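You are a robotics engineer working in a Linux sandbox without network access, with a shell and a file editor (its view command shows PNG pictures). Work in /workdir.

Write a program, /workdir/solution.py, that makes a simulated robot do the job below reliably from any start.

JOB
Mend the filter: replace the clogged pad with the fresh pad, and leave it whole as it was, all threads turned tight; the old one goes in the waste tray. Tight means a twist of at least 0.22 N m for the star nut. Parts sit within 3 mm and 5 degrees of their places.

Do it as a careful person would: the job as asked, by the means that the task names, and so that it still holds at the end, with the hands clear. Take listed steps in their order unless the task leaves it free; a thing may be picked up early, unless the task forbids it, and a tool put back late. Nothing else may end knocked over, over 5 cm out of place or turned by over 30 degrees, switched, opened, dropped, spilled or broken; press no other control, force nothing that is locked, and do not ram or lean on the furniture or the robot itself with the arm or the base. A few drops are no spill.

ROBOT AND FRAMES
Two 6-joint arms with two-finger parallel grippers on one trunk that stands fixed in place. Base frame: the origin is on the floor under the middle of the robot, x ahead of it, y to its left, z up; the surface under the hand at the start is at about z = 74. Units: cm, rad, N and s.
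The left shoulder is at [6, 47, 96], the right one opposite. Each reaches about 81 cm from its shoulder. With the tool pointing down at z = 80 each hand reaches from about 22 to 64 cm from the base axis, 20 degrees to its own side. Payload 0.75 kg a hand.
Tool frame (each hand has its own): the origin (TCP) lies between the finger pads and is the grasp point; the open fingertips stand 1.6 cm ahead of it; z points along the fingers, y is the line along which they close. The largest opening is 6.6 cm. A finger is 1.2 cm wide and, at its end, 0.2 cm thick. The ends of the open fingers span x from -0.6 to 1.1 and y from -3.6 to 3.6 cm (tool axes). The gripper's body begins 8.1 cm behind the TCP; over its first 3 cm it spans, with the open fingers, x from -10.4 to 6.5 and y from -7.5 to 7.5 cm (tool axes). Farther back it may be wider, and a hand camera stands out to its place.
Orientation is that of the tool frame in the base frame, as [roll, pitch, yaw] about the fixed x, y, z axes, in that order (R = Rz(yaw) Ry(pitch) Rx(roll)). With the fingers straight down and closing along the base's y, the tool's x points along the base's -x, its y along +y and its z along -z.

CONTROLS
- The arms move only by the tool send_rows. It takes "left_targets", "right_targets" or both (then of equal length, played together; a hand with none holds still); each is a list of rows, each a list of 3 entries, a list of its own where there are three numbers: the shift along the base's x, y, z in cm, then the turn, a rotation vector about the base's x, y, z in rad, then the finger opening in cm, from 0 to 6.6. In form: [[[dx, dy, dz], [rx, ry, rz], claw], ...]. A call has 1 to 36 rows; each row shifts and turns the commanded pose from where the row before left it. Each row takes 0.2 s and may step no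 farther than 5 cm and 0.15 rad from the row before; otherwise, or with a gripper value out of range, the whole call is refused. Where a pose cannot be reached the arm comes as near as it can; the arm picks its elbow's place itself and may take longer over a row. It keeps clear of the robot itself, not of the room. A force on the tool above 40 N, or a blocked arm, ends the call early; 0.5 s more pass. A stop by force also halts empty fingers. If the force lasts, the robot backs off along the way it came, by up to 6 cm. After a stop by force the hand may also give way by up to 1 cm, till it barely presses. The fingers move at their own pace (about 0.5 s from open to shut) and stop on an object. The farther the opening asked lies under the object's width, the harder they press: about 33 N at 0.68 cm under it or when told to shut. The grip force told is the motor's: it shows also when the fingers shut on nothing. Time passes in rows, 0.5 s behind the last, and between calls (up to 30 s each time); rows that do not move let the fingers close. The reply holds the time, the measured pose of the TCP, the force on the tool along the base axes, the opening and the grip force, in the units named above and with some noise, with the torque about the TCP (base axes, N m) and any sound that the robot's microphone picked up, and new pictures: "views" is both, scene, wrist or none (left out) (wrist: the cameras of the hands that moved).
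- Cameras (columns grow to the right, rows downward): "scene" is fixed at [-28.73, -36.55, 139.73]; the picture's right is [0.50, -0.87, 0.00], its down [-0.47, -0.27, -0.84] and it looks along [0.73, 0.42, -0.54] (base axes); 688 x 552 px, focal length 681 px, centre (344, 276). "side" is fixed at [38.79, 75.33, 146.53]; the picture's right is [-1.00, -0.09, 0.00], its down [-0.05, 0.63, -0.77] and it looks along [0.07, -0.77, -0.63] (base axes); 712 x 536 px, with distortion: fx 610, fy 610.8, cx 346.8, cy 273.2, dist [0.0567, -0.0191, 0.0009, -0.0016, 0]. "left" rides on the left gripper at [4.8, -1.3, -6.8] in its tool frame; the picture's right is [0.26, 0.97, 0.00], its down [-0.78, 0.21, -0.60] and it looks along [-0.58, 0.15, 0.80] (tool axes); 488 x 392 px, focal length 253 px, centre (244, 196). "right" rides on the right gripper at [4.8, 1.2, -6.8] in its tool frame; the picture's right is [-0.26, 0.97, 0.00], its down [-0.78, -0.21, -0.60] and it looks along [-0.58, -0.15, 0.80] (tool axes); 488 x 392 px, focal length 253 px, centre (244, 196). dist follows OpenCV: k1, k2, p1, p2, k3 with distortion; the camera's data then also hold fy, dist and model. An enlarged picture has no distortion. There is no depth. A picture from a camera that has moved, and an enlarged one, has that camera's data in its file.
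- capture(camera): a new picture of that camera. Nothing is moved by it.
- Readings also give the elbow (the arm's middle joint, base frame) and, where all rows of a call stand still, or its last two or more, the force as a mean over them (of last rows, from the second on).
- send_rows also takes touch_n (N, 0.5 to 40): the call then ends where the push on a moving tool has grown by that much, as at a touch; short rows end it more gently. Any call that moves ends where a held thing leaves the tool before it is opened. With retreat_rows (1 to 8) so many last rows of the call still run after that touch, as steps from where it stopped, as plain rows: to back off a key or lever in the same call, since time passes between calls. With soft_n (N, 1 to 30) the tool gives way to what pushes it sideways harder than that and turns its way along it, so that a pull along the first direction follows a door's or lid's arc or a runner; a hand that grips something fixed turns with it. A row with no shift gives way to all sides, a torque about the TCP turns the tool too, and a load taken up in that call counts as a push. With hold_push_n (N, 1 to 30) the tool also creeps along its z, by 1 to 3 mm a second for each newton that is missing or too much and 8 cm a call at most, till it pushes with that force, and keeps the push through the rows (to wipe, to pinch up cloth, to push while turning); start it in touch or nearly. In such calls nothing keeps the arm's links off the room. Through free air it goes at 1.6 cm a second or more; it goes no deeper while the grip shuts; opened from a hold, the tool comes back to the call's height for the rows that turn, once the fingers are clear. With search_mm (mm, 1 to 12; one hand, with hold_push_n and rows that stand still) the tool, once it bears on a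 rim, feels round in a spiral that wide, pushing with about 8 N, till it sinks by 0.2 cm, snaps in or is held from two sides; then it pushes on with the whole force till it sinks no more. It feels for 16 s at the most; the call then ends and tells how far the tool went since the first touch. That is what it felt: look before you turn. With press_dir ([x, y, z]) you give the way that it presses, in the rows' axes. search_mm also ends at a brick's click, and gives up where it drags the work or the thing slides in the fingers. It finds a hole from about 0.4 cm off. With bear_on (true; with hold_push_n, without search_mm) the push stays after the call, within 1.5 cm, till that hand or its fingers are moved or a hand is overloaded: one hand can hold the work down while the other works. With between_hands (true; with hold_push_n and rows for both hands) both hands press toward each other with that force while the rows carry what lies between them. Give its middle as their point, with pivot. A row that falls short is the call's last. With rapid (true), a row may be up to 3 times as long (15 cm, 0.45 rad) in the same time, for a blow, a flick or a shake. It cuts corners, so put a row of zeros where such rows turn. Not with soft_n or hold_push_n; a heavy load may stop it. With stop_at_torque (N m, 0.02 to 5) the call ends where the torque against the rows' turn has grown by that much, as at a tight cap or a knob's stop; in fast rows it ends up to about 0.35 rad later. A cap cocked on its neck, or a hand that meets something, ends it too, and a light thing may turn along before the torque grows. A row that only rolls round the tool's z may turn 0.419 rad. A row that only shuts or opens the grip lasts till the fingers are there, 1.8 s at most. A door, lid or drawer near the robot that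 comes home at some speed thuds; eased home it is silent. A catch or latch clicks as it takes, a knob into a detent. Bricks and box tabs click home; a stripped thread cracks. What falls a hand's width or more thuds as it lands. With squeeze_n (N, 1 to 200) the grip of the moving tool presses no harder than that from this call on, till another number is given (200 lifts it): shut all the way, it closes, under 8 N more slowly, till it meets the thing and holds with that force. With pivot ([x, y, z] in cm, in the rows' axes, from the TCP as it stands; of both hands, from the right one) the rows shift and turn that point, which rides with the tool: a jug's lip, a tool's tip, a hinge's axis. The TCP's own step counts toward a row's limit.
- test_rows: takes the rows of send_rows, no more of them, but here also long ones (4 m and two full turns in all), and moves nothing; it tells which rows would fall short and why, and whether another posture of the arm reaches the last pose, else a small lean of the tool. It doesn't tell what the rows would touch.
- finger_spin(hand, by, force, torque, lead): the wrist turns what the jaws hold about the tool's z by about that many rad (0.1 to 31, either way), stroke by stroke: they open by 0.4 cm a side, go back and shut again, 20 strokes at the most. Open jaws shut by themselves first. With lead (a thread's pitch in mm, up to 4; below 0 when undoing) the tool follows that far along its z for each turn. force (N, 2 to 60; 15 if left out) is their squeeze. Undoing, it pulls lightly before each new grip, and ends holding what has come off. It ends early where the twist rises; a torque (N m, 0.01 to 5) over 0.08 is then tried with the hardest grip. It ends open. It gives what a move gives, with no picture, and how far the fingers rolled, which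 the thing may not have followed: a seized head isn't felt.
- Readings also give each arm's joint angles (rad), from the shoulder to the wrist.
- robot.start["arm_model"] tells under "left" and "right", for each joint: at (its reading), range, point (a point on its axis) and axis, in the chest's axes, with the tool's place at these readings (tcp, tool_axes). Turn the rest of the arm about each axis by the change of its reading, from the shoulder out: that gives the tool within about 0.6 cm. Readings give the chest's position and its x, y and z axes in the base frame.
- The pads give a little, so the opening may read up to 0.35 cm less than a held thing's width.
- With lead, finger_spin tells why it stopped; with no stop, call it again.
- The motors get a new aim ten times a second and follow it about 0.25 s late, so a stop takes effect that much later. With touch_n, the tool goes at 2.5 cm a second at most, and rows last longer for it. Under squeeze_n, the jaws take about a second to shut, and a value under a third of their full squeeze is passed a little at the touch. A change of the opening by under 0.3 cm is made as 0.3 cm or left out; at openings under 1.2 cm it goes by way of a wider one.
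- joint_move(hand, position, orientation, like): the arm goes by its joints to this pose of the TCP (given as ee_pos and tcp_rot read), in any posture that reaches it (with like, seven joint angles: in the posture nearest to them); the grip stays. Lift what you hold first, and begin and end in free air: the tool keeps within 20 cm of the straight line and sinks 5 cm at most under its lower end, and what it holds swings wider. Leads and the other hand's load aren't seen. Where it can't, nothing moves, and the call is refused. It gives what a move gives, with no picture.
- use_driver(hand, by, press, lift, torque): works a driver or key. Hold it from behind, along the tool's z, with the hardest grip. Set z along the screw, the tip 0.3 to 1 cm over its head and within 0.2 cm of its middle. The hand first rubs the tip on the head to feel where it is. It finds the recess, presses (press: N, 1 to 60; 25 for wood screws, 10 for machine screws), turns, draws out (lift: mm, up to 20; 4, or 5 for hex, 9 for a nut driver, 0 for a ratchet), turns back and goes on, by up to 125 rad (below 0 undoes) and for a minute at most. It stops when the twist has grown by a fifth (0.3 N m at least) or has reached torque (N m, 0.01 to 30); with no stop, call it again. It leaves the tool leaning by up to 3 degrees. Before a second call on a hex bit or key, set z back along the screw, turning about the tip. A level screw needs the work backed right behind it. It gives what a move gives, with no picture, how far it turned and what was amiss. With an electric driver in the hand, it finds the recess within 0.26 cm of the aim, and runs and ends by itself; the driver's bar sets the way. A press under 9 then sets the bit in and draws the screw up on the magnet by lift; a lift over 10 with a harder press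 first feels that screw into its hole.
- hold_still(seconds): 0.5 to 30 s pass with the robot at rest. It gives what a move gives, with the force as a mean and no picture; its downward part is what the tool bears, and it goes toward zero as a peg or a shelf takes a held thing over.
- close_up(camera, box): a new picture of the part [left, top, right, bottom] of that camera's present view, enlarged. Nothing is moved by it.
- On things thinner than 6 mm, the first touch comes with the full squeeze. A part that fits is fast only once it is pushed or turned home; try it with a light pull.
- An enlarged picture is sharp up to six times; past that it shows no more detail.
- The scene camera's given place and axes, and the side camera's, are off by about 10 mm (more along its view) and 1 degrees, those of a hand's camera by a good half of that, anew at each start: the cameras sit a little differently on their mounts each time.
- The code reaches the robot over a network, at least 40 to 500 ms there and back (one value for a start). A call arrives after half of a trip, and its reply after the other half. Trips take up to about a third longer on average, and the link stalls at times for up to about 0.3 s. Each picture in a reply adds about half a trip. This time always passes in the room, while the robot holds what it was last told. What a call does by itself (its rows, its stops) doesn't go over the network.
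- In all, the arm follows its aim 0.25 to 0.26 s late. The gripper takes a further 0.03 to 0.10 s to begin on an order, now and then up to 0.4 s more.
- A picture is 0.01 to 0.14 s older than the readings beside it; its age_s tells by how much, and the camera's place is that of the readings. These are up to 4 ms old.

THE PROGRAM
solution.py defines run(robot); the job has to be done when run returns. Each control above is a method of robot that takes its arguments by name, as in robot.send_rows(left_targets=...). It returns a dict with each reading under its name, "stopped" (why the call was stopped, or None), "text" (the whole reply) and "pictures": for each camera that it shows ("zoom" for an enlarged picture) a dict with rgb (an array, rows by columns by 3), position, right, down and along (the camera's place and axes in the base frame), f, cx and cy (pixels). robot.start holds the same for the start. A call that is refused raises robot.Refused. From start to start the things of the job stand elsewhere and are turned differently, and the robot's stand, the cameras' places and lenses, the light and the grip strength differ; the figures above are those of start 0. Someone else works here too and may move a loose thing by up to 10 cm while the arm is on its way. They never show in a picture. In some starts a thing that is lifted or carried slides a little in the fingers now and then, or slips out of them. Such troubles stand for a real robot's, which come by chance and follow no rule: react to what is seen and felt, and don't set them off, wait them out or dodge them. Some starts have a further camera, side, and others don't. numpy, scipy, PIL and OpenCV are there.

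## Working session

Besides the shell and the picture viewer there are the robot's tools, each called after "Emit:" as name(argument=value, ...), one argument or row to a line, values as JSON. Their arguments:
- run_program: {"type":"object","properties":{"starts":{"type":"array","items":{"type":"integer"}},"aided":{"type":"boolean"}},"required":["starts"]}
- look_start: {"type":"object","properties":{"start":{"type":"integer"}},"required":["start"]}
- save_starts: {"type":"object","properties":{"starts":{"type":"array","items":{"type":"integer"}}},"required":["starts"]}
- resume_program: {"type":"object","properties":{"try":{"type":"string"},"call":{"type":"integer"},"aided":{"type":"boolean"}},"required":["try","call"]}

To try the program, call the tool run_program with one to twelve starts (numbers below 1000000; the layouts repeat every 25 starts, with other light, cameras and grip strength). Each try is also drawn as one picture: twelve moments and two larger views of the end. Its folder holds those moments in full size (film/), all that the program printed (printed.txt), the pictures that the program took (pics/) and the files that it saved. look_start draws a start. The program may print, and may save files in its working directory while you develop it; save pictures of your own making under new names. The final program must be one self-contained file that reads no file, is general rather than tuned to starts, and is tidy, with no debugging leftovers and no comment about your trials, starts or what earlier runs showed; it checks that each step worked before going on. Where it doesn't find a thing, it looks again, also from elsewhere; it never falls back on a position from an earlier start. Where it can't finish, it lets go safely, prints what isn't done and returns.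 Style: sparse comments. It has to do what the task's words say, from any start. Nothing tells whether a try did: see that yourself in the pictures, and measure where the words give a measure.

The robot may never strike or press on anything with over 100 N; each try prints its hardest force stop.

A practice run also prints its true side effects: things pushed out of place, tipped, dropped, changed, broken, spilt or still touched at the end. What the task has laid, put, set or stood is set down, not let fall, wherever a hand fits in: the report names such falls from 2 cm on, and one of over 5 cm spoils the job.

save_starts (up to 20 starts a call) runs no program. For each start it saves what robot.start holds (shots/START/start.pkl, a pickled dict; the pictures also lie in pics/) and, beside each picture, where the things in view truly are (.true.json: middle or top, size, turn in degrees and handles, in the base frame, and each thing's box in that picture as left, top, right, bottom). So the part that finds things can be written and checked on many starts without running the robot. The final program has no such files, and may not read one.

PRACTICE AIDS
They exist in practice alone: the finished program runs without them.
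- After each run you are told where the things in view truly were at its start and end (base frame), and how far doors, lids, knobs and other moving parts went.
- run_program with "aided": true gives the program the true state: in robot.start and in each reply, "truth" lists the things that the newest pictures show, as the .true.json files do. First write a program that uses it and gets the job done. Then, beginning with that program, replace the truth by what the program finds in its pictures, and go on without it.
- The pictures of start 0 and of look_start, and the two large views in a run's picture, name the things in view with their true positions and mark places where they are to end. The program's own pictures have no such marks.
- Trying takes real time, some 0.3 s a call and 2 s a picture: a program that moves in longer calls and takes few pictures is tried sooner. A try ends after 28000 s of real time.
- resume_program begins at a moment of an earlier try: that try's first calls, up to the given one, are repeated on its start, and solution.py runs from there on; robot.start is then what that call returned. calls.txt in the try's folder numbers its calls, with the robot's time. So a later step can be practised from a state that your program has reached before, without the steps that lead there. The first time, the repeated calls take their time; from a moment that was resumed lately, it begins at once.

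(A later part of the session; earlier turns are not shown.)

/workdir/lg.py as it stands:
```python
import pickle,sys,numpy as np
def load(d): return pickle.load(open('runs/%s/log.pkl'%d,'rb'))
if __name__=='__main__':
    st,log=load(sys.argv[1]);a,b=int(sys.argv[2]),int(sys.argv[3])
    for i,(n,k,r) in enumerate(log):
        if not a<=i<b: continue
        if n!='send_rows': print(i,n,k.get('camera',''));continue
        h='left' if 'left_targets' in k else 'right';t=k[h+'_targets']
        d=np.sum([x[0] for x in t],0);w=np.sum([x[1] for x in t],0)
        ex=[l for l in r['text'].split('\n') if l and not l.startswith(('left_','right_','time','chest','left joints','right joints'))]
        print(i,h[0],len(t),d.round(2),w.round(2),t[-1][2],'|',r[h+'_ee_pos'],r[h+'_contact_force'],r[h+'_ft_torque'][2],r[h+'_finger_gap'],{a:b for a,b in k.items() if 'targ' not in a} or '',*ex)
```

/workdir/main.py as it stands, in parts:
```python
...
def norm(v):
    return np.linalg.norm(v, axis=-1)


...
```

Emit:
run_program(
  starts=[100,103,105,108,111,112,115,118,119,120,121,122],
)

```text
start 100: the program ran to its end; ended at 1107 s after 770 calls; force stops 0; side effects: none; picture: runs/034_start100/film.png
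truly, at the start (base frame, cm): filter foot middle [39.9, 10.0, 79.7], turned -62.0 degrees; fresh pad middle [39.6, -30.1, 74.4], turned -148.0 degrees; collector plate middle [39.9, 10.0, 79.1], turned -62.0 degrees; feed plate middle [39.9, 10.0, 80.5], turned -62.0 degrees; coarse pad middle [39.9, 10.0, 81.6], turned -62.0 degrees; head plate middle [39.9, 10.0, 83.9], turned -62.0 degrees; star nut middle [37.7, 14.3, 84.6], turned -62.0 degrees; star nut middle [42.2, 5.8, 84.6], turned -62.0 degrees; clogged pad middle [39.9, 10.0, 77.9], turned -62.0 degrees; scrap top [57.0, -25.0, 74.4], turned -90.0 degrees; waste tray middle [57.0, -25.0, 75.4], turned -90.0 degrees
truly, at the end (base frame, cm): filter foot middle [40.0, 10.0, 79.7], turned -62.0 degrees; fresh pad middle [39.8, 10.1, 77.9], turned -62.0 degrees; collector plate middle [39.9, 10.1, 79.1], turned -62.0 degrees; feed plate middle [39.9, 10.1, 80.5], turned -62.0 degrees; coarse pad middle [39.9, 10.1, 81.6], turned -62.0 degrees; head plate middle [39.9, 10.1, 83.9], turned -63.0 degrees; star nut middle [37.7, 14.3, 84.6], turned -60.0 degrees; star nut middle [42.2, 5.8, 84.6], turned -65.0 degrees; clogged pad middle [57.2, -24.9, 74.8], turned -90.0 degrees; scrap top [57.0, -25.0, 74.4], turned -90.0 degrees; waste tray middle [57.0, -25.0, 75.4], turned -90.0 degrees
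The filter has the fresh pad and tight nuts; the clogged pad lies in the waste tray.

start 103: the program ran to its end; ended at 1263 s after 751 calls; force stops 0; side effects: none; picture: runs/034_start103/film.png
truly, at the start (base frame, cm): filter foot middle [46.5, 17.5, 79.7], turned -54.0 degrees; fresh pad middle [37.9, -13.5, 74.4], turned -57.0 degrees; collector plate middle [46.5, 17.5, 79.1], turned -54.0 degrees; feed plate middle [46.5, 17.5, 80.5], turned -54.0 degrees; coarse pad middle [46.5, 17.5, 81.6], turned -54.0 degrees; head plate middle [46.5, 17.5, 83.9], turned -54.0 degrees; star nut middle [43.7, 21.3, 84.6], turned -54.0 degrees; star nut middle [49.4, 13.6, 84.6], turned -54.0 degrees; clogged pad middle [46.5, 17.5, 77.9], turned -54.0 degrees; scrap top [57.0, -15.0, 74.4], turned -90.0 degrees; waste tray middle [57.0, -15.0, 75.4], turned -90.0 degrees
truly, at the end (base frame, cm): filter foot middle [46.2, 17.4, 79.7], turned -55.0 degrees; fresh pad middle [46.2, 17.4, 77.9], turned -55.0 degrees; collector plate middle [46.1, 17.3, 79.1], turned -55.0 degrees; feed plate middle [46.1, 17.3, 80.5], turned -55.0 degrees; coarse pad middle [46.2, 17.3, 81.6], turned -55.0 degrees; head plate middle [46.1, 17.3, 83.9], turned -55.0 degrees; star nut middle [43.4, 21.3, 84.6], turned 54.0 degrees; star nut middle [48.9, 13.5, 84.6], turned -70.0 degrees; clogged pad middle [56.8, -15.0, 74.8], turned -90.0 degrees; scrap top [57.0, -15.0, 74.4], turned -90.0 degrees
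Trying again: the fresh pad slipped out of the fingers.
The filter has the fresh pad and tight nuts; the clogged pad lies in the waste tray.

start 105: the program ran to its end; ended at 1568 s after 959 calls; force stops 0; side effects: none; picture: runs/034_start105/film.png
truly, at the start (base frame, cm): filter foot middle [40.8, 18.2, 79.7], turned -66.0 degrees; fresh pad middle [34.2, -15.3, 74.4], turned 161.0 degrees; collector plate middle [40.8, 18.2, 79.1], turned -66.0 degrees; feed plate middle [40.8, 18.2, 80.5], turned -66.0 degrees; coarse pad middle [40.8, 18.2, 81.6], turned -66.0 degrees; head plate middle [40.8, 18.2, 83.9], turned -66.0 degrees; star nut middle [38.8, 22.6, 84.6], turned -66.0 degrees; star nut middle [42.8, 13.8, 84.6], turned -66.0 degrees; clogged pad middle [40.8, 18.2, 77.9], turned -66.0 degrees; scrap top [52.0, -15.0, 74.4], turned -90.0 degrees; waste tray middle [52.0, -15.0, 75.4], turned -90.0 degrees; filter leaflet middle [71.1, 20.8, 87.3], turned -96.0 degrees
truly, at the end (base frame, cm): filter foot middle [40.7, 18.3, 79.7], turned -65.0 degrees; fresh pad middle [40.8, 18.2, 77.9], turned -65.0 degrees; collector plate middle [40.7, 18.2, 79.1], turned -65.0 degrees; feed plate middle [40.7, 18.4, 80.5], turned -65.0 degrees; coarse pad middle [40.7, 18.4, 81.6], turned -65.0 degrees; head plate middle [40.7, 18.4, 83.9], turned -65.0 degrees; star nut middle [38.7, 22.6, 84.6], turned -47.0 degrees; star nut middle [42.7, 13.9, 84.6], turned 74.0 degrees; clogged pad middle [52.1, -15.2, 74.8], turned -90.0 degrees; scrap top [52.0, -15.0, 74.4], turned -90.0 degrees; waste tray middle [52.0, -15.0, 75.4], turned -90.0 degrees
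Trying again: the clogged pad slipped out of the fingers.
Trying again: the collector plate does not sit in the fingers as it should.
The filter has the fresh pad and tight nuts; the clogged pad lies in the waste tray.

start 108: the program ran to its end; ended at 1297 s after 742 calls; force stops 0; side effects: none; picture: runs/034_start108/film.png
truly, at the start (base frame, cm): filter foot middle [52.5, 13.9, 79.7], turned -141.0 degrees; fresh pad middle [38.6, -11.0, 74.4], turned 81.0 degrees; collector plate middle [52.5, 13.9, 79.1], turned -141.0 degrees; feed plate middle [52.5, 13.9, 80.5], turned -141.0 degrees; coarse pad middle [52.5, 13.9, 81.6], turned -141.0 degrees; head plate middle [52.5, 13.9, 83.9], turned -141.0 degrees; star nut middle [56.2, 16.9, 84.6], turned -141.0 degrees; star nut middle [48.8, 10.8, 84.6], turned -141.0 degrees; clogged pad middle [52.5, 13.9, 77.9], turned -141.0 degrees; scrap top [58.0, -13.9, 74.4], turned -116.0 degrees; waste tray middle [58.0, -13.9, 75.4], turned -116.0 degrees
truly, at the end (base frame, cm): filter foot middle [51.8, 14.4, 79.7], turned -141.0 degrees; fresh pad middle [51.8, 14.4, 77.9], turned -141.0 degrees; collector plate middle [51.8, 14.3, 79.1], turned -141.0 degrees; feed plate middle [51.8, 14.3, 80.5], turned -141.0 degrees; coarse pad middle [51.8, 14.3, 81.6], turned -141.0 degrees; head plate middle [51.7, 14.4, 83.9], turned -140.0 degrees; star nut middle [55.5, 17.5, 84.6], turned -77.0 degrees; star nut middle [48.1, 11.4, 84.6], turned -47.0 degrees; clogged pad middle [58.7, -13.7, 74.8], turned 65.0 degrees; scrap top [58.3, -13.7, 74.4], turned -116.0 degrees
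Trying again: the coarse pad slipped out of the fingers.
Trying again: the feed plate is not where it should be.
The filter has the fresh pad and tight nuts; the clogged pad lies in the waste tray.

start 111: the program ran to its end; ended at 1251 s after 792 calls; force stops 0; side effects: none; picture: runs/034_start111/film.png
truly, at the start (base frame, cm): filter foot middle [45.3, 11.2, 79.7], turned -101.0 degrees; fresh pad middle [45.1, -33.4, 74.4], turned -36.0 degrees; collector plate middle [45.3, 11.2, 79.1], turned -101.0 degrees; feed plate middle [45.3, 11.2, 80.5], turned -101.0 degrees; coarse pad middle [45.3, 11.2, 81.6], turned -101.0 degrees; head plate middle [45.3, 11.2, 83.9], turned -101.0 degrees; star nut middle [46.2, 15.9, 84.6], turned -101.0 degrees; star nut middle [44.4, 6.5, 84.6], turned -101.0 degrees; clogged pad middle [45.3, 11.2, 77.9], turned -101.0 degrees; scrap top [51.7, -16.2, 74.4], turned 94.0 degrees; waste tray middle [51.7, -16.2, 75.4], turned 94.0 degrees
truly, at the end (base frame, cm): filter foot middle [43.4, 11.6, 79.7], turned -105.0 degrees; fresh pad middle [43.3, 11.6, 77.9], turned 75.0 degrees; collector plate middle [43.3, 11.6, 79.1], turned -105.0 degrees; feed plate middle [43.3, 11.7, 80.5], turned -104.0 degrees; coarse pad middle [43.3, 11.8, 81.6], turned -104.0 degrees; head plate middle [43.3, 11.8, 83.9], turned -104.0 degrees; star nut middle [44.6, 16.3, 84.6], turned 16.0 degrees; star nut middle [42.2, 7.0, 84.6], turned 120.0 degrees; clogged pad middle [51.5, -16.2, 74.8], turned -86.0 degrees; scrap top [51.7, -16.2, 74.4], turned 94.0 degrees; waste tray middle [51.7, -16.2, 75.4], turned 94.0 degrees
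The filter has the fresh pad and tight nuts; the clogged pad lies in the waste tray.

start 112: the program ran to its end; ended at 1486 s after 886 calls; force stops 0; side effects: none; picture: runs/034_start112/film.png
truly, at the start (base frame, cm): filter foot middle [43.5, 19.1, 79.7], turned -53.0 degrees; fresh pad middle [49.0, -0.3, 74.4], turned -16.0 degrees; collector plate middle [43.5, 19.1, 79.1], turned -53.0 degrees; feed plate middle [43.5, 19.1, 80.5], turned -53.0 degrees; coarse pad middle [43.5, 19.1, 81.6], turned -53.0 degrees; head plate middle [43.5, 19.1, 83.9], turned -53.0 degrees; star nut middle [40.7, 23.0, 84.6], turned -53.0 degrees; star nut middle [46.4, 15.3, 84.6], turned -53.0 degrees; clogged pad middle [43.5, 19.1, 77.9], turned -53.0 degrees; scrap top [43.4, -16.8, 74.4], turned 140.0 degrees; waste tray middle [43.4, -16.8, 75.4], turned 140.0 degrees
truly, at the end (base frame, cm): filter foot middle [43.4, 19.2, 79.7], turned -53.0 degrees; fresh pad middle [43.4, 19.3, 77.9], turned -52.0 degrees; collector plate middle [43.6, 19.1, 79.1], turned 127.0 degrees; feed plate middle [43.4, 19.0, 80.5], turned -53.0 degrees; coarse pad middle [43.4, 19.0, 81.6], turned -53.0 degrees; head plate middle [43.4, 19.1, 83.9], turned -53.0 degrees; star nut middle [40.5, 23.0, 84.6], turned 12.0 degrees; star nut middle [46.3, 15.3, 84.6], turned -63.0 degrees; clogged pad middle [43.6, -16.9, 74.8], turned 139.0 degrees; scrap top [43.4, -16.8, 74.4], turned 140.0 degrees; waste tray middle [43.4, -16.8, 75.4], turned 140.0 degrees
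Trying again: the collector plate is not where it should be.
The filter has the fresh pad and tight nuts; the clogged pad lies in the waste tray.

start 115: the program ran to its end; ended at 1337 s after 730 calls; force stops 0; side effects: none; picture: runs/034_start115/film.png
truly, at the start (base frame, cm): filter foot middle [47.9, 12.3, 79.7], turned -125.0 degrees; fresh pad middle [50.4, -7.5, 74.4], turned 167.0 degrees; collector plate middle [47.9, 12.3, 79.1], turned -125.0 degrees; feed plate middle [47.9, 12.3, 80.5], turned -125.0 degrees; coarse pad middle [47.9, 12.3, 81.6], turned -125.0 degrees; head plate middle [47.9, 12.3, 83.9], turned -125.0 degrees; star nut middle [50.7, 16.2, 84.6], turned -125.0 degrees; star nut middle [45.1, 8.3, 84.6], turned -125.0 degrees; clogged pad middle [47.9, 12.3, 77.9], turned -125.0 degrees; scrap top [41.3, -25.4, 74.4], turned 172.0 degrees; waste tray middle [41.3, -25.4, 75.4], turned 172.0 degrees
truly, at the end (base frame, cm): filter foot middle [47.9, 12.2, 79.7], turned -126.0 degrees; fresh pad middle [48.0, 12.2, 77.9], turned -126.0 degrees; collector plate middle [48.0, 12.3, 79.1], turned -126.0 degrees; feed plate middle [48.0, 12.3, 80.5], turned -126.0 degrees; coarse pad middle [48.1, 12.3, 81.6], turned -126.0 degrees; head plate middle [47.9, 12.3, 83.9], turned -125.0 degrees; star nut middle [50.7, 16.2, 84.6], turned -60.0 degrees; star nut middle [45.1, 8.3, 84.6], turned 60.0 degrees; clogged pad middle [41.2, -25.5, 74.8], turned 172.0 degrees; scrap top [41.3, -25.4, 74.4], turned 172.0 degrees; waste tray middle [41.3, -25.4, 75.4], turned 172.0 degrees
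The filter has the fresh pad and tight nuts; the clogged pad lies in the waste tray.

start 118: the program ran to its end; ended at 1222 s after 789 calls; force stops 0; side effects: none; picture: runs/034_start118/film.png
truly, at the start (base frame, cm): filter foot middle [48.0, 20.0, 79.7], turned -28.0 degrees; fresh pad middle [32.7, -22.6, 74.4], turned -101.0 degrees; collector plate middle [48.0, 20.0, 79.1], turned -28.0 degrees; feed plate middle [48.0, 20.0, 80.5], turned -28.0 degrees; coarse pad middle [48.0, 20.0, 81.6], turned -28.0 degrees; head plate middle [48.0, 20.0, 83.9], turned -28.0 degrees; star nut middle [43.8, 22.3, 84.6], turned -28.0 degrees; star nut middle [52.3, 17.8, 84.6], turned -28.0 degrees; clogged pad middle [48.0, 20.0, 77.9], turned -28.0 degrees; scrap top [52.0, -20.0, 74.4], turned -90.0 degrees; waste tray middle [52.0, -20.0, 75.4], turned -90.0 degrees
truly, at the end (base frame, cm): filter foot middle [48.0, 20.0, 79.7], turned -28.0 degrees; fresh pad middle [48.0, 19.9, 77.9], turned -28.0 degrees; collector plate middle [47.9, 20.0, 79.1], turned -28.0 degrees; feed plate middle [48.1, 19.9, 80.5], turned -28.0 degrees; coarse pad middle [48.0, 20.0, 81.6], turned -28.0 degrees; head plate middle [48.0, 19.9, 83.9], turned -28.0 degrees; star nut middle [43.8, 22.3, 84.6], turned 73.0 degrees; star nut middle [52.2, 17.8, 84.6], turned 17.0 degrees; clogged pad middle [52.2, -19.8, 74.8], turned -90.0 degrees; scrap top [52.0, -20.0, 74.4], turned -90.0 degrees; waste tray middle [52.0, -20.0, 75.4], turned -90.0 degrees
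Trying again: the fresh pad is not where it should be.
The filter has the fresh pad and tight nuts; the clogged pad lies in the waste tray.

start 119: the program ran to its end; ended at 1380 s after 822 calls; force stops 0; side effects: none; picture: runs/034_start119/film.png
truly, at the start (base frame, cm): filter foot middle [52.7, 17.5, 79.7], turned -94.0 degrees; fresh pad middle [32.7, 7.5, 74.4], turned 75.0 degrees; collector plate middle [52.7, 17.5, 79.1], turned -94.0 degrees; feed plate middle [52.7, 17.5, 80.5], turned -94.0 degrees; coarse pad middle [52.7, 17.5, 81.6], turned -94.0 degrees; head plate middle [52.7, 17.5, 83.9], turned -94.0 degrees; star nut middle [53.0, 22.2, 84.6], turned -94.0 degrees; star nut middle [52.4, 12.7, 84.6], turned -94.0 degrees; clogged pad middle [52.7, 17.5, 77.9], turned -94.0 degrees; scrap top [57.0, -15.0, 74.4], turned -90.0 degrees; waste tray middle [57.0, -15.0, 75.4], turned -90.0 degrees
truly, at the end (base frame, cm): filter foot middle [52.6, 17.5, 79.7], turned -93.0 degrees; fresh pad middle [52.7, 17.5, 77.9], turned 87.0 degrees; collector plate middle [52.7, 17.4, 79.1], turned -93.0 degrees; feed plate middle [52.7, 17.4, 80.5], turned -93.0 degrees; coarse pad middle [52.7, 17.5, 81.6], turned -93.0 degrees; head plate middle [52.7, 17.5, 83.9], turned -93.0 degrees; star nut middle [52.9, 22.3, 84.6], turned 9.0 degrees; star nut middle [52.4, 12.7, 84.6], turned -90.0 degrees; clogged pad middle [57.2, -14.5, 74.8], turned 90.0 degrees; scrap top [57.1, -14.9, 74.4], turned -90.0 degrees
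Trying again: the feed plate slipped out of the fingers.
Trying again: the head plate is not where it should be.
The filter has the fresh pad and tight nuts; the clogged pad lies in the waste tray.

start 120: the program ran to its end; ended at 1368 s after 861 calls; force stops 0; side effects: none; picture: runs/034_start120/film.png
truly, at the start (base frame, cm): filter foot middle [41.5, 10.4, 79.7], turned -23.0 degrees; fresh pad middle [33.9, -13.1, 74.4], turned 167.0 degrees; collector plate middle [41.5, 10.4, 79.1], turned -23.0 degrees; feed plate middle [41.5, 10.4, 80.5], turned -23.0 degrees; coarse pad middle [41.5, 10.4, 81.6], turned -23.0 degrees; head plate middle [41.5, 10.4, 83.9], turned -23.0 degrees; star nut middle [37.1, 12.3, 84.6], turned -23.0 degrees; star nut middle [45.9, 8.5, 84.6], turned -23.0 degrees; clogged pad middle [41.5, 10.4, 77.9], turned -23.0 degrees; scrap top [55.5, -17.2, 74.4], turned 144.0 degrees; waste tray middle [55.5, -17.2, 75.4], turned 144.0 degrees
truly, at the end (base frame, cm): filter foot middle [41.3, 12.2, 79.7], turned -14.0 degrees; fresh pad middle [41.3, 12.1, 77.9], turned -14.0 degrees; collector plate middle [41.3, 12.1, 79.1], turned -14.0 degrees; feed plate middle [41.3, 12.2, 80.5], turned -14.0 degrees; coarse pad middle [41.4, 12.2, 81.6], turned -14.0 degrees; head plate middle [41.3, 12.2, 83.9], turned -14.0 degrees; star nut middle [36.7, 13.4, 84.6], turned 120.0 degrees; star nut middle [46.0, 11.0, 84.6], turned 29.0 degrees; clogged pad middle [55.2, -17.4, 74.8], turned 144.0 degrees; scrap top [55.5, -17.2, 74.4], turned 144.0 degrees; waste tray middle [55.5, -17.2, 75.4], turned 144.0 degrees
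The filter has the fresh pad and tight nuts; the clogged pad lies in the waste tray.

start 121: the program ran to its end; ended at 1484 s after 820 calls; force stops 0; side effects: none; picture: runs/034_start121/film.png
truly, at the start (base frame, cm): filter foot middle [44.6, 11.7, 79.7], turned -155.0 degrees; fresh pad middle [34.7, -4.8, 74.4], turned 7.0 degrees; collector plate middle [44.6, 11.7, 79.1], turned -155.0 degrees; feed plate middle [44.6, 11.7, 80.5], turned -155.0 degrees; coarse pad middle [44.6, 11.7, 81.6], turned -155.0 degrees; head plate middle [44.6, 11.7, 83.9], turned -155.0 degrees; star nut middle [49.0, 13.7, 84.6], turned -155.0 degrees; star nut middle [40.3, 9.6, 84.6], turned -155.0 degrees; clogged pad middle [44.6, 11.7, 77.9], turned -155.0 degrees; scrap top [57.0, -15.0, 74.4], turned -90.0 degrees; waste tray middle [57.0, -15.0, 75.4], turned -90.0 degrees
truly, at the end (base frame, cm): filter foot middle [44.6, 11.7, 79.7], turned -155.0 degrees; fresh pad middle [44.6, 11.5, 77.9], turned 25.0 degrees; collector plate middle [44.6, 11.6, 79.1], turned -154.0 degrees; feed plate middle [44.6, 11.6, 80.5], turned -154.0 degrees; coarse pad middle [44.6, 11.6, 81.6], turned -154.0 degrees; head plate middle [44.6, 11.6, 83.9], turned -154.0 degrees; star nut middle [49.0, 13.7, 84.6], turned 27.0 degrees; star nut middle [40.3, 9.6, 84.6], turned -97.0 degrees; clogged pad middle [57.2, -15.1, 74.8], turned 90.0 degrees
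The filter has the fresh pad and tight nuts; the clogged pad lies in the waste tray.

start 122: the program ran to its end; ended at 1534 s after 778 calls; force stops 0; side effects: none; picture: runs/034_start122/film.png
truly, at the start (base frame, cm): filter foot middle [46.3, 15.2, 79.7], turned -58.0 degrees; fresh pad middle [35.3, -19.0, 74.4], turned -156.0 degrees; collector plate middle [46.3, 15.2, 79.1], turned -58.0 degrees; feed plate middle [46.3, 15.2, 80.5], turned -58.0 degrees; coarse pad middle [46.3, 15.2, 81.6], turned -58.0 degrees; head plate middle [46.3, 15.2, 83.9], turned -58.0 degrees; star nut middle [43.8, 19.3, 84.6], turned -58.0 degrees; star nut middle [48.8, 11.1, 84.6], turned -58.0 degrees; clogged pad middle [46.3, 15.2, 77.9], turned -58.0 degrees; scrap top [52.0, -20.0, 74.4], turned -90.0 degrees; waste tray middle [52.0, -20.0, 75.4], turned -90.0 degrees
truly, at the end (base frame, cm): filter foot middle [45.4, 13.5, 79.7], turned -66.0 degrees; fresh pad middle [45.4, 13.4, 77.9], turned -66.0 degrees; collector plate middle [45.3, 13.5, 79.1], turned -66.0 degrees; feed plate middle [45.3, 13.5, 80.5], turned -66.0 degrees; coarse pad middle [45.5, 13.5, 81.6], turned -66.0 degrees; head plate middle [45.5, 13.5, 83.9], turned -66.0 degrees; star nut middle [43.5, 17.9, 84.6], turned 12.0 degrees; star nut middle [47.3, 9.1, 84.6], turned 37.0 degrees; clogged pad middle [51.6, -20.0, 74.8], turned -90.0 degrees; scrap top [51.6, -20.0, 74.4], turned -90.0 degrees; waste tray middle [51.6, -20.0, 75.4], turned -90.0 degrees
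Trying again: the fingers did not close on the star nut.
The filter has the fresh pad and tight nuts; the clogged pad lies in the waste tray.
```

```bash
cd /workdir; python3 - <<'EOF'
import lg,glob,numpy as np,re
for d in sorted(glob.glob('runs/033*')+glob.glob('runs/025*')):
    d=d[5:];st,log=lg.load(d);last=None
    stages=[(int(m.group(2)),m.group(1)) for l in open(f'runs/{d}/trace.txt') if (m:=re.match(r'([a-z_]+) c(\d+)',l))]
    for i,(n,k,r) in enumerate(log):
        t=[(x['centre'][:2],x['yaw']) for x in r.get('truth',[]) if x['name']=='filter foot']
        if t:
            t=t[0]
            if last and (np.linalg.norm(np.subtract(t[0],last[0]))>.25 or abs(t[1]-last[1])>1):
                s=[x for c,x in stages if c<=i][-2:]
                if 'bring_near' not in s[-1:]:print(d,li,i,last,t,s)
            last=t;li=i
EOF
```

```text
033_start91 67 68 ([54.7, 25.7], -57.0) ([54.4, 25.6], -59.0) ['bring_near', 'unscrew']
```

View /workdir/runs/034_start122/film.png

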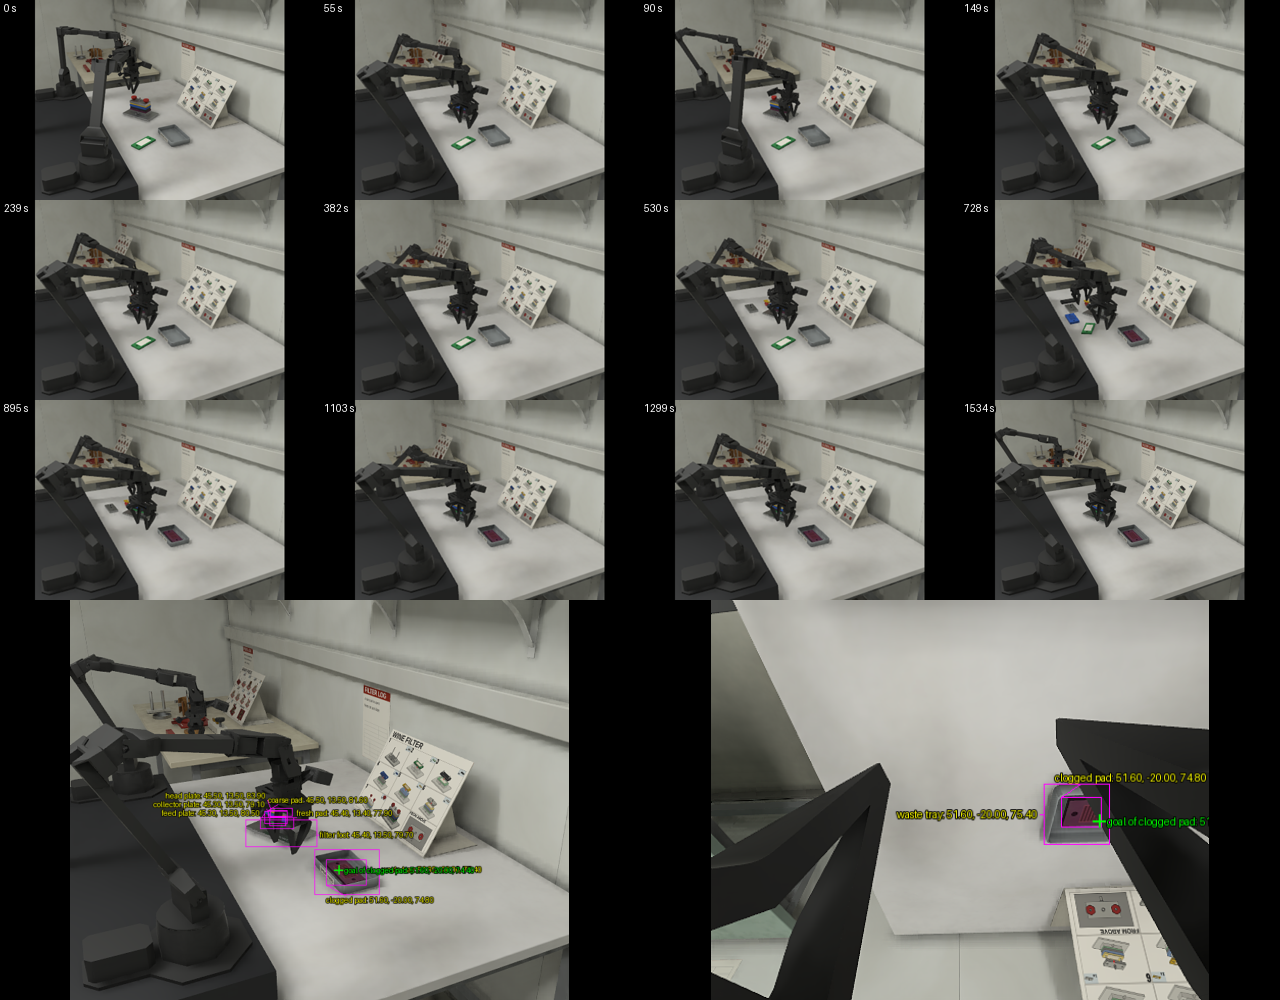

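```bash
cd /workdir && cmp solution.py /tmp/sol_v3.py && echo same && wc -l solution.py && awk 'length>120' solution.py | wc -l && ls
```

```text
same
1619 solution.py
0
__pycache__
build.sh
cal1.pkl
cal1.py
cal2.py
crop.py
dev.py
devjob.py
devsol.py
ds.py
ed.py
exp.py
exp2.py
final.sh
fing.py
fr.py
fr2.py
fr3.py
fr4.py
gd.py
kin.py
lg.py
lib0.py
main.py
mf.py
mock.py
mont.py
off.py
orth.py
ov.py
ovm.py
p1_geo.py
p2_vis.py
p3_arm.py
p4_parts.py
p5_bench.py
p6_handle.py
p7_job.py
pics
rect.py
replay.py
runs
sb.py
seq.py
shots
slips.py
solution.py
start0
summ.py
t1.py
t10.py
t11.py
t12.py
t13.py
t14.py
t15.py
t16.py
t17.py
t18.py
t19.py
t2.py
t20.py
t21.py
t22.py
t23.py
t24.py
t25.py
t26.py
t3.py
t4.py
t5.py
t6.py
t7.py
t8.py
t9.py
tr.py
truth.py
vis.py
wig.py
wig2.py
```

```bash
cd /workdir && ls runs | tail -30 && ls runs/034_start112 && cat runs/034_start112/printed.txt | head -60 && ls runs/034_start112/pics | head -100 && cat shots/12/pics/*scene*.true.json | head -80
```

```text
027_start85
027_start88
027_start89
027_start91
027_start92
027_start99
029_start82
030_start88
031_start88
032_start82
033_start52
033_start56
033_start79
033_start81
033_start82
033_start88
033_start91
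033_start99
034_start100
034_start103
034_start105
034_start108
034_start111
034_start112
034_start115
034_start118
034_start119
034_start120
034_start121
034_start122
calls.txt
film
film.png
pics
printed.txt
solution.py
Trying again: the collector plate is not where it should be.
The filter has the fresh pad and tight nuts; the clogged pad lies in the waste tray.
000_left.json
000_left.png
000_right.json
000_right.png
000_scene.json
000_scene.png
000_side.json
000_side.png
006_scene.json
006_scene.png
008_left.json
008_left.png
011_left.json
011_left.png
013_left.json
013_left.png
017_left.json
017_left.png
019_left.json
019_left.png
022_left.json
022_left.png
025_left.json
025_left.png
028_scene.json
028_scene.png
030_left.json
030_left.png
033_left.json
033_left.png
036_scene.json
036_scene.png
039_right.json
039_right.png
041_right.json
041_right.png
044_right.json
044_right.png
048_left.json
048_left.png
050_left.json
050_left.png
053_left.json
053_left.png
058_left.json
058_left.png
067_left.json
067_left.png
078_left.json
078_left.png
087_left.json
087_left.png
097_left.json
097_left.png
107_left.json
107_left.png
116_left.json
116_left.png
127_left.json
127_left.png
135_left.json
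135_left.png
137_left.json
137_left.png
144_left.json
144_left.png
147_left.json
147_left.png
151_left.json
151_left.png
159_left.json
159_left.png
168_left.json
168_left.png
177_left.json
177_left.png
186_left.json
186_left.png
196_left.json
196_left.png
205_left.json
205_left.png
214_left.json
214_left.png
222_left.json
222_left.png
224_left.json
224_left.png
231_left.json
231_left.png
233_left.json
233_left.png
239_left.json
239_left.png
241_left.json
241_left.png
247_left.json
247_left.png
249_left.json
249_left.png
{"time_s": 0.0, "things": [{"name": "filter foot", "centre": [43.5, 19.2, 79.7], "size": [20.0, 12.0, 11.5], "yaw": -53.0, "tilt": 0, "foot_top_z": [74.0, 85.5], "box": [330, 212, 438, 315]}, {"name": "fresh pad", "centre": [49.0, -0.3, 74.4], "size": [12.4, 5.8, 0.9], "yaw": -16.0, "tilt": 0, "foot_top_z": [74.0, 74.9], "box": [365, 327, 444, 374]}, {"name": "collector plate", "centre": [43.5, 19.2, 79.1], "size": [12.4, 5.0, 1.4], "yaw": -53.0, "tilt": 0, "foot_top_z": [78.4, 79.8], "box": [355, 240, 413, 280]}, {"name": "feed plate", "centre": [43.5, 19.2, 80.5], "size": [12.4, 5.8, 1.4], "yaw": -53.0, "tilt": 0, "foot_top_z": [79.8, 81.2], "box": [354, 231, 416, 275]}, {"name": "coarse pad", "centre": [43.5, 19.2, 81.6], "size": [12.4, 5.0, 0.9], "yaw": -53.0, "tilt": 0, "foot_top_z": [81.2, 82.1], "box": [356, 230, 414, 269]}, {"name": "head plate", "centre": [43.5, 19.2, 83.9], "size": [12.4, 5.8, 3.6], "yaw": -53.0, "tilt": 0, "foot_top_z": [82.1, 85.7], "box": [354, 214, 417, 266]}, {"name": "star nut", "centre": [40.7, 23.0, 84.6], "size": [3.6, 3.6, 2.2], "yaw": -53.0, "tilt": 0, "foot_top_z": [83.5, 85.7], "box": [363, 207, 381, 225]}, {"name": "star nut", "centre": [46.4, 15.3, 84.6], "size": [3.6, 3.6, 2.2], "yaw": -53.0, "tilt": 0, "foot_top_z":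 [83.5, 85.7], "box": [390, 235, 409, 254]}, {"name": "clogged pad", "centre": [43.5, 19.2, 77.9], "size": [12.4, 5.8, 0.9], "yaw": -53.0, "tilt": 0, "foot_top_z": [77.5, 78.4], "box": [354, 242, 414, 285]}, {"name": "scrap", "top": [43.4, -16.8, 74.4], "size": [17.4, 10.4], "yaw": 140.0}, {"name": "waste tray", "centre": [43.4, -16.8, 75.4], "size": [18.0, 11.0, 2.8], "yaw": 140.0, "tilt": 0, "foot_top_z": [74.0, 76.8], "box": [300, 366, 427, 479]}]}
```

```bash
cd /workdir && cat p7_job.py
```

```text
# ---------------------------------------------------------------- the job

LEAD = PITCH * SWING / np.pi
SEARCH = [shift()] * 2 + [shift(*0.18 * heading(k * DEG)) for k in (0, 180, 90, 270, 45, 225, 135, 315)]
WIGGLE = ((0.25, 0, 0), (0.55, 0, 0), (0.2, 0, 3), (0.2, 0, -3), (0.35, 180, 0), (0.4, 90, 0), (0.4, 270, 0),
          (0.8, 0, 0), (0.6, 180, 0), (0.6, 90, 0), (0.6, 270, 0))  # cm, direction and twist in degrees
MOST_SLIDE = 4.0
TIGHT, AIMED_TORQUE = 0.38, 0.47  # N m as read, which includes the wrist's friction


class Job(Handler):
    def __init__(self, robot):
        super().__init__(robot)
        self.origin, self.within_reach, self.discarded = None, False, False

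    def bring_near(self):
        """Draws the filter a little closer by its stack of plates, if a nut is too far to turn."""
        arm = self.main
        self.locate(arm, self.foot)
        if self.origin is None:
            self.origin = self.foot.pose
        way = min(self.nut_stretch(arm) - EASY_REACH + 0.3, MOST_SLIDE - apart(self.origin, self.foot.pose))
        if way > 0.9:
            tool = min((self.foot.pose @ R @ fingertips(0, 6.1) for R in self.foot.turns()),
                       key=lambda T: abs(arm.twist(T)))
            self.reach_round(arm, self.foot, tool, 4.2)
            arm.fingers(0)
            if arm.gap < 5.3:
                raise Mishap('the fingers did not close on the filter')
            held, bias = inv(arm.tool) @ self.foot.pose, arm.bias
            goal = shift(*way * heading(arm.bearing(self.foot.pose))) @ arm.tool
            arm.move(goal, speed=0.4)
            arm.settle(goal, 0.5, 0.6, 0.6, 3)
            arm.bias, self.foot.pose = bias, levelled(arm.tool @ held)
            arm.relax()
            arm.fingers(OPEN)
            arm.rise(7.0)
        self.within_reach = True

    def thread(self, arm, place):
        """Slides the load down over its stud or studs."""
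        part = arm.load
        turns = part.turns() if part.round else [part.turned_like(np.eye(4), inv(self.foot.pose) @ place)]

        def goals(height):
            return [self.foot.pose @ shift(part.seat[0, 3], 0, height) @ R @ inv(arm.held) for R in turns]

        def goal(height):
            return min(goals(height), key=lambda T: abs(wrap(yaw_of(T) - yaw_of(arm.tool))))

        def is_past(height):
            print('   try', height, arm.miss(goal(height))[0], arm.reply[arm.hand + '_contact_force'], self.robot.off(part.name))  #DBG
            return arm.miss(goal(height))[0][2] > 0.4

        def feel_past(height):
            for aside in SEARCH:
                arm.move(goal(height + 1.3))
                self.sight_load(arm)
                arm.move(aside @ goal(height + 0.6), speed=0.4)
                arm.settle(aside @ goal(height + 0.45), 0.08, 0.3, 0.3, 5)
                arm.move(aside @ goal(height - 0.9), speed=0.4)
                if is_past(height):
                    return
            raise Mishap(f'the {part.name} does not go on')

        def wiggle_past(height):
            arm.move(goal(height - 0.9), speed=0.4)
            x, y = arm.miss(goal(height))[0][:2] + 0.1 * heading(arm.bearing(arm.tool))
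            for size, direction, twist in WIGGLE:
                if is_past(height):
                    return
                aside = shift(*size * heading(np.arctan2(y, x) + direction * DEG))
                arm.move(aside @ goal(height - 0.75) @ spin(z=twist * DEG), speed=0.15)
            if not is_past(height):
                raise Mishap(f'the {part.name} catches on the step of a stud')

        # A nut is first held beside its stud, so that one picture shows both.
        starts = [T @ shift(-2.5 * part.round) for T in goals(STUD_TOP + 2)]
        arm.travel(min(starts, key=lambda T: abs(arm.twist(T)) + 2 * max(arm.stretch(T) - EASY_REACH, 0)))
        view = self.sight_load(arm, self.foot)
        if part.round:
            self.refine_studs(view, [part.seat[0, 3]], (0.1, 0.1, 0.2, 0.25, 0.25, 0.08))
        feel_past(STUD_TOP)
        if not part.round:
            wiggle_past(NUT_SEAT)
        seat = part.seat[2, 3] + THREAD * part.round
        arm.move(goal(seat - 0.3), speed=0.8)
        print('   seat', arm.miss(goal(seat))[0], arm.reply[arm.hand + '_contact_force'], self.robot.off(part.name))  #DBG
        if arm.miss(goal(seat))[0][2] < -0.6:
            raise Mishap(f'the {part.name} sticks on its way down')
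        self.restack(self.stack + [part])
        self.release(arm)

    def go_to_nut(self, nut, twist):
        arm = self.main
        height = 0 if nut.pose is None or nut in self.tight else np.clip(self.off_seat(nut)[2], 0, THREAD)
        self.locate(arm, nut)
        nut.pose = shift(z=height) @ nut.pose
        self.reach_round(arm, nut, arm.over(apply(nut.pose, (0, 0, 2.5)), twist), 2.9)

    def regrip(self, nut, twist):
        """Closes the fingers on a nut on its stud with the wrist at this angle; returns its height over its seat."""
        arm = self.main
        arm.roll(twist - arm.twist(arm.tool))
        self.sight(arm.look(), nut, (0.5, 0.5, 7, 0.2, 0.2, 0.15))
        arm.settle(arm.over(apply(nut.pose, (0, 0, 2.5)), twist), 0.16, 0.35, 0.35, 4)
        self.grasp(arm, nut)
        return self.off_seat(nut)[2]

    def unscrew(self, nut):
        arm, undone = self.main, 0.0
        self.go_to_nut(nut, SWING)
        for _ in range(20):
            undone = max(undone, self.regrip(nut, SWING) - 0.2) + LEAD
            arm.roll(-2 * SWING, LEAD)
            nut.pose = levelled(arm.tool @ arm.held)
            if undone >= THREAD:
                before = arm.tool
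                arm.rise(0.6)
                print('   pull', _, undone, arm.tool[2, 3] - before[2, 3])  #DBG
                if arm.tool[2, 3] > before[2, 3] + 0.25:
                    self.lift(arm)
                    return
            self.release(arm)
        raise Trouble('a star nut does not come off')

    def screw_down(self, nut):
        arm = self.main
        if apart(arm.tool, self.foot.pose @ nut.seat) > 1 or arm.tool[2, 3] > nut.pose[2, 3] + 3.2:
            self.go_to_nut(nut, -SWING)
        for _ in range(20):
            height = self.regrip(nut, -SWING)
            print('   stroke %.2f' % height, arm.reply[arm.hand + '_ft_torque'][2])  #DBG
            if not arm.roll(2 * SWING, -LEAD - 0.3, 0.1 if height < 0.35 else 0.4, stop_at_torque=0.2):
                break
            self.release(arm)
        else:
            raise Trouble('a star nut does not get tight')
        torque = 0.0
        print('   halt', arm.reply['stopped'], '%.2f' % arm.twist(arm.tool), arm.reply[arm.hand + '_ft_torque'][2], [x[2] for x in self.robot.truth('star', 'filter f')])  #DBG
        for _ in range(20):
            arm.roll(0.03)
            torque = max(torque, arm.reply[arm.hand + '_ft_torque'][2])
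            print('     ', round(arm.twist(arm.tool), 3), arm.reply[arm.hand + '_ft_torque'][2], [x[2] for x in self.robot.truth('star', 'filter f')])  #DBG
            if torque >= AIMED_TORQUE:
                break
        self.release(arm)
        arm.retreat(CRUISE)
        if torque < TIGHT:
            raise Mishap('a star nut is not tight yet')
        if height > 0.45 and nut not in self.tight:
            self.take_off(nut)
            raise Mishap('a star nut jammed above its seat')
        self.tight.append(nut)

    def in_tray(self, part):
        return bool((np.abs(apply(inv(self.tray.pose) @ part.pose, part.hull)) < (9, 5.5, 2.8)).all())

    def take_off(self, part):
        if part.round:
            self.unscrew(part)
            self.put_aside(self.main)
        elif part is self.clogged:
            self.discard()
        else:
            self.set_aside(part)

    def discard(self):
        pad, floor = self.clogged, shift(z=0.4)
        if pad in self.stack:
            pad.pose = self.foot.pose @ pad.seat
        if self.in_tray(pad):
            for thing in (self.tray, pad):
                self.locate(self.nearest(pad.pose), thing)
            self.discarded = self.in_tray(pad)
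            return
        arm = self.arm_for(pad, self.tray.pose @ floor, self.tray, self.arms)
        if arm:
            self.locate(arm, self.tray)
            self.put(arm, self.pick(arm, pad, self.tray.pose @ floor, self.tray), self.tray)

    def put_on(self, part):
        if self.arm_for(part, self.foot.pose @ part.seat, self.foot, [self.main]):
            self.sight_studs()
            self.thread(self.main, self.pick(self.main, part, self.foot.pose @ part.seat, self.foot))
            if not part.round:
                self.main.rise(self.foot.pose[2, 3] + STUD_TOP + 3.5 - self.main.tool[2, 3])

    def step(self):
        """Does the next thing that the job needs; returns False when nothing is left."""
        if self.lost:
            self.find(self.lost[0])
            return True
        astray = [thing for thing in self.lying() if thing.seat is not None and self.is_astray(thing)]
        slack = [nut for nut in self.nuts if nut in self.stack and nut not in self.tight]
        if not self.within_reach:
            self.bring_near()
        elif astray:
            part = max(astray, key=lambda part: part.pose[2, 3])
            (self.turn_up if part.round else self.set_aside)(part)
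        elif self.stack != self.wanted[:len(self.stack)]:
            self.take_off(self.stack[-1])
        elif not self.discarded:
            self.discard()
        elif slack:
            self.screw_down(slack[0])
        elif len(self.stack) < len(self.wanted):
            self.put_on(self.wanted[len(self.stack)])
        elif len(self.tight) < 2 * len(self.nuts):
            self.screw_down(self.tight[-2])  # each nut eases the other
        else:
            self.use(None)
            return False
        return True

    def recover(self):
        """Empties the hands and lifts them clear."""
        for arm in self.arms:
            part = arm.load
            if part and arm.holds() and part not in self.stack:
                arm.retreat(CRUISE)
                self.put_aside(arm, blind=True)
            elif part:
                self.release(arm)
            elif arm.claw == 0:
                arm.fingers(min(max(arm.gap + 1.7, NUT_CLAW), OPEN))
            if part and part not in self.lost:
                self.lost.append(part)
            arm.retreat(CRUISE)

    def work(self):
        upset, setbacks = False, Counter()
        for _ in range(150):
            try:
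                if upset:
                    self.recover()
                upset = False
                if not self.step():
                    return
            except (Mishap, self.robot.Refused) as mishap:
                upset, stage = True, (len(self.stack), self.discarded)
                setbacks[stage] += 1
                if setbacks[stage] > 8:
                    raise Trouble(str(mishap)) from mishap
                print(f'Trying again: {mishap}.')
        raise Trouble('it makes no headway')

    def give_up(self):
        for _ in range(3):
            with suppress(Mishap, Trouble, self.robot.Refused):
                self.recover()
                self.use(None)
                break
        undone = ['the clogged pad is not in the waste tray'] * (not self.discarded)
        undone += [f'the {part.name} is not on the filter' for part in self.wanted if part not in self.stack]
        undone += ['the star nuts are not both made tight'] * (len(set(self.tight)) < len(self.nuts))
        print('Not done: ' + '; '.join(undone or ['the last check of the nuts']) + '.')


def run(robot):
    job = Job(robot)
    try:
        job.work()
    except Trouble as trouble:
        print(f'Giving up: {trouble}.')
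        job.give_up()
    else:
        print('The filter has the fresh pad and tight nuts; the clogged pad lies in the waste tray.')
```

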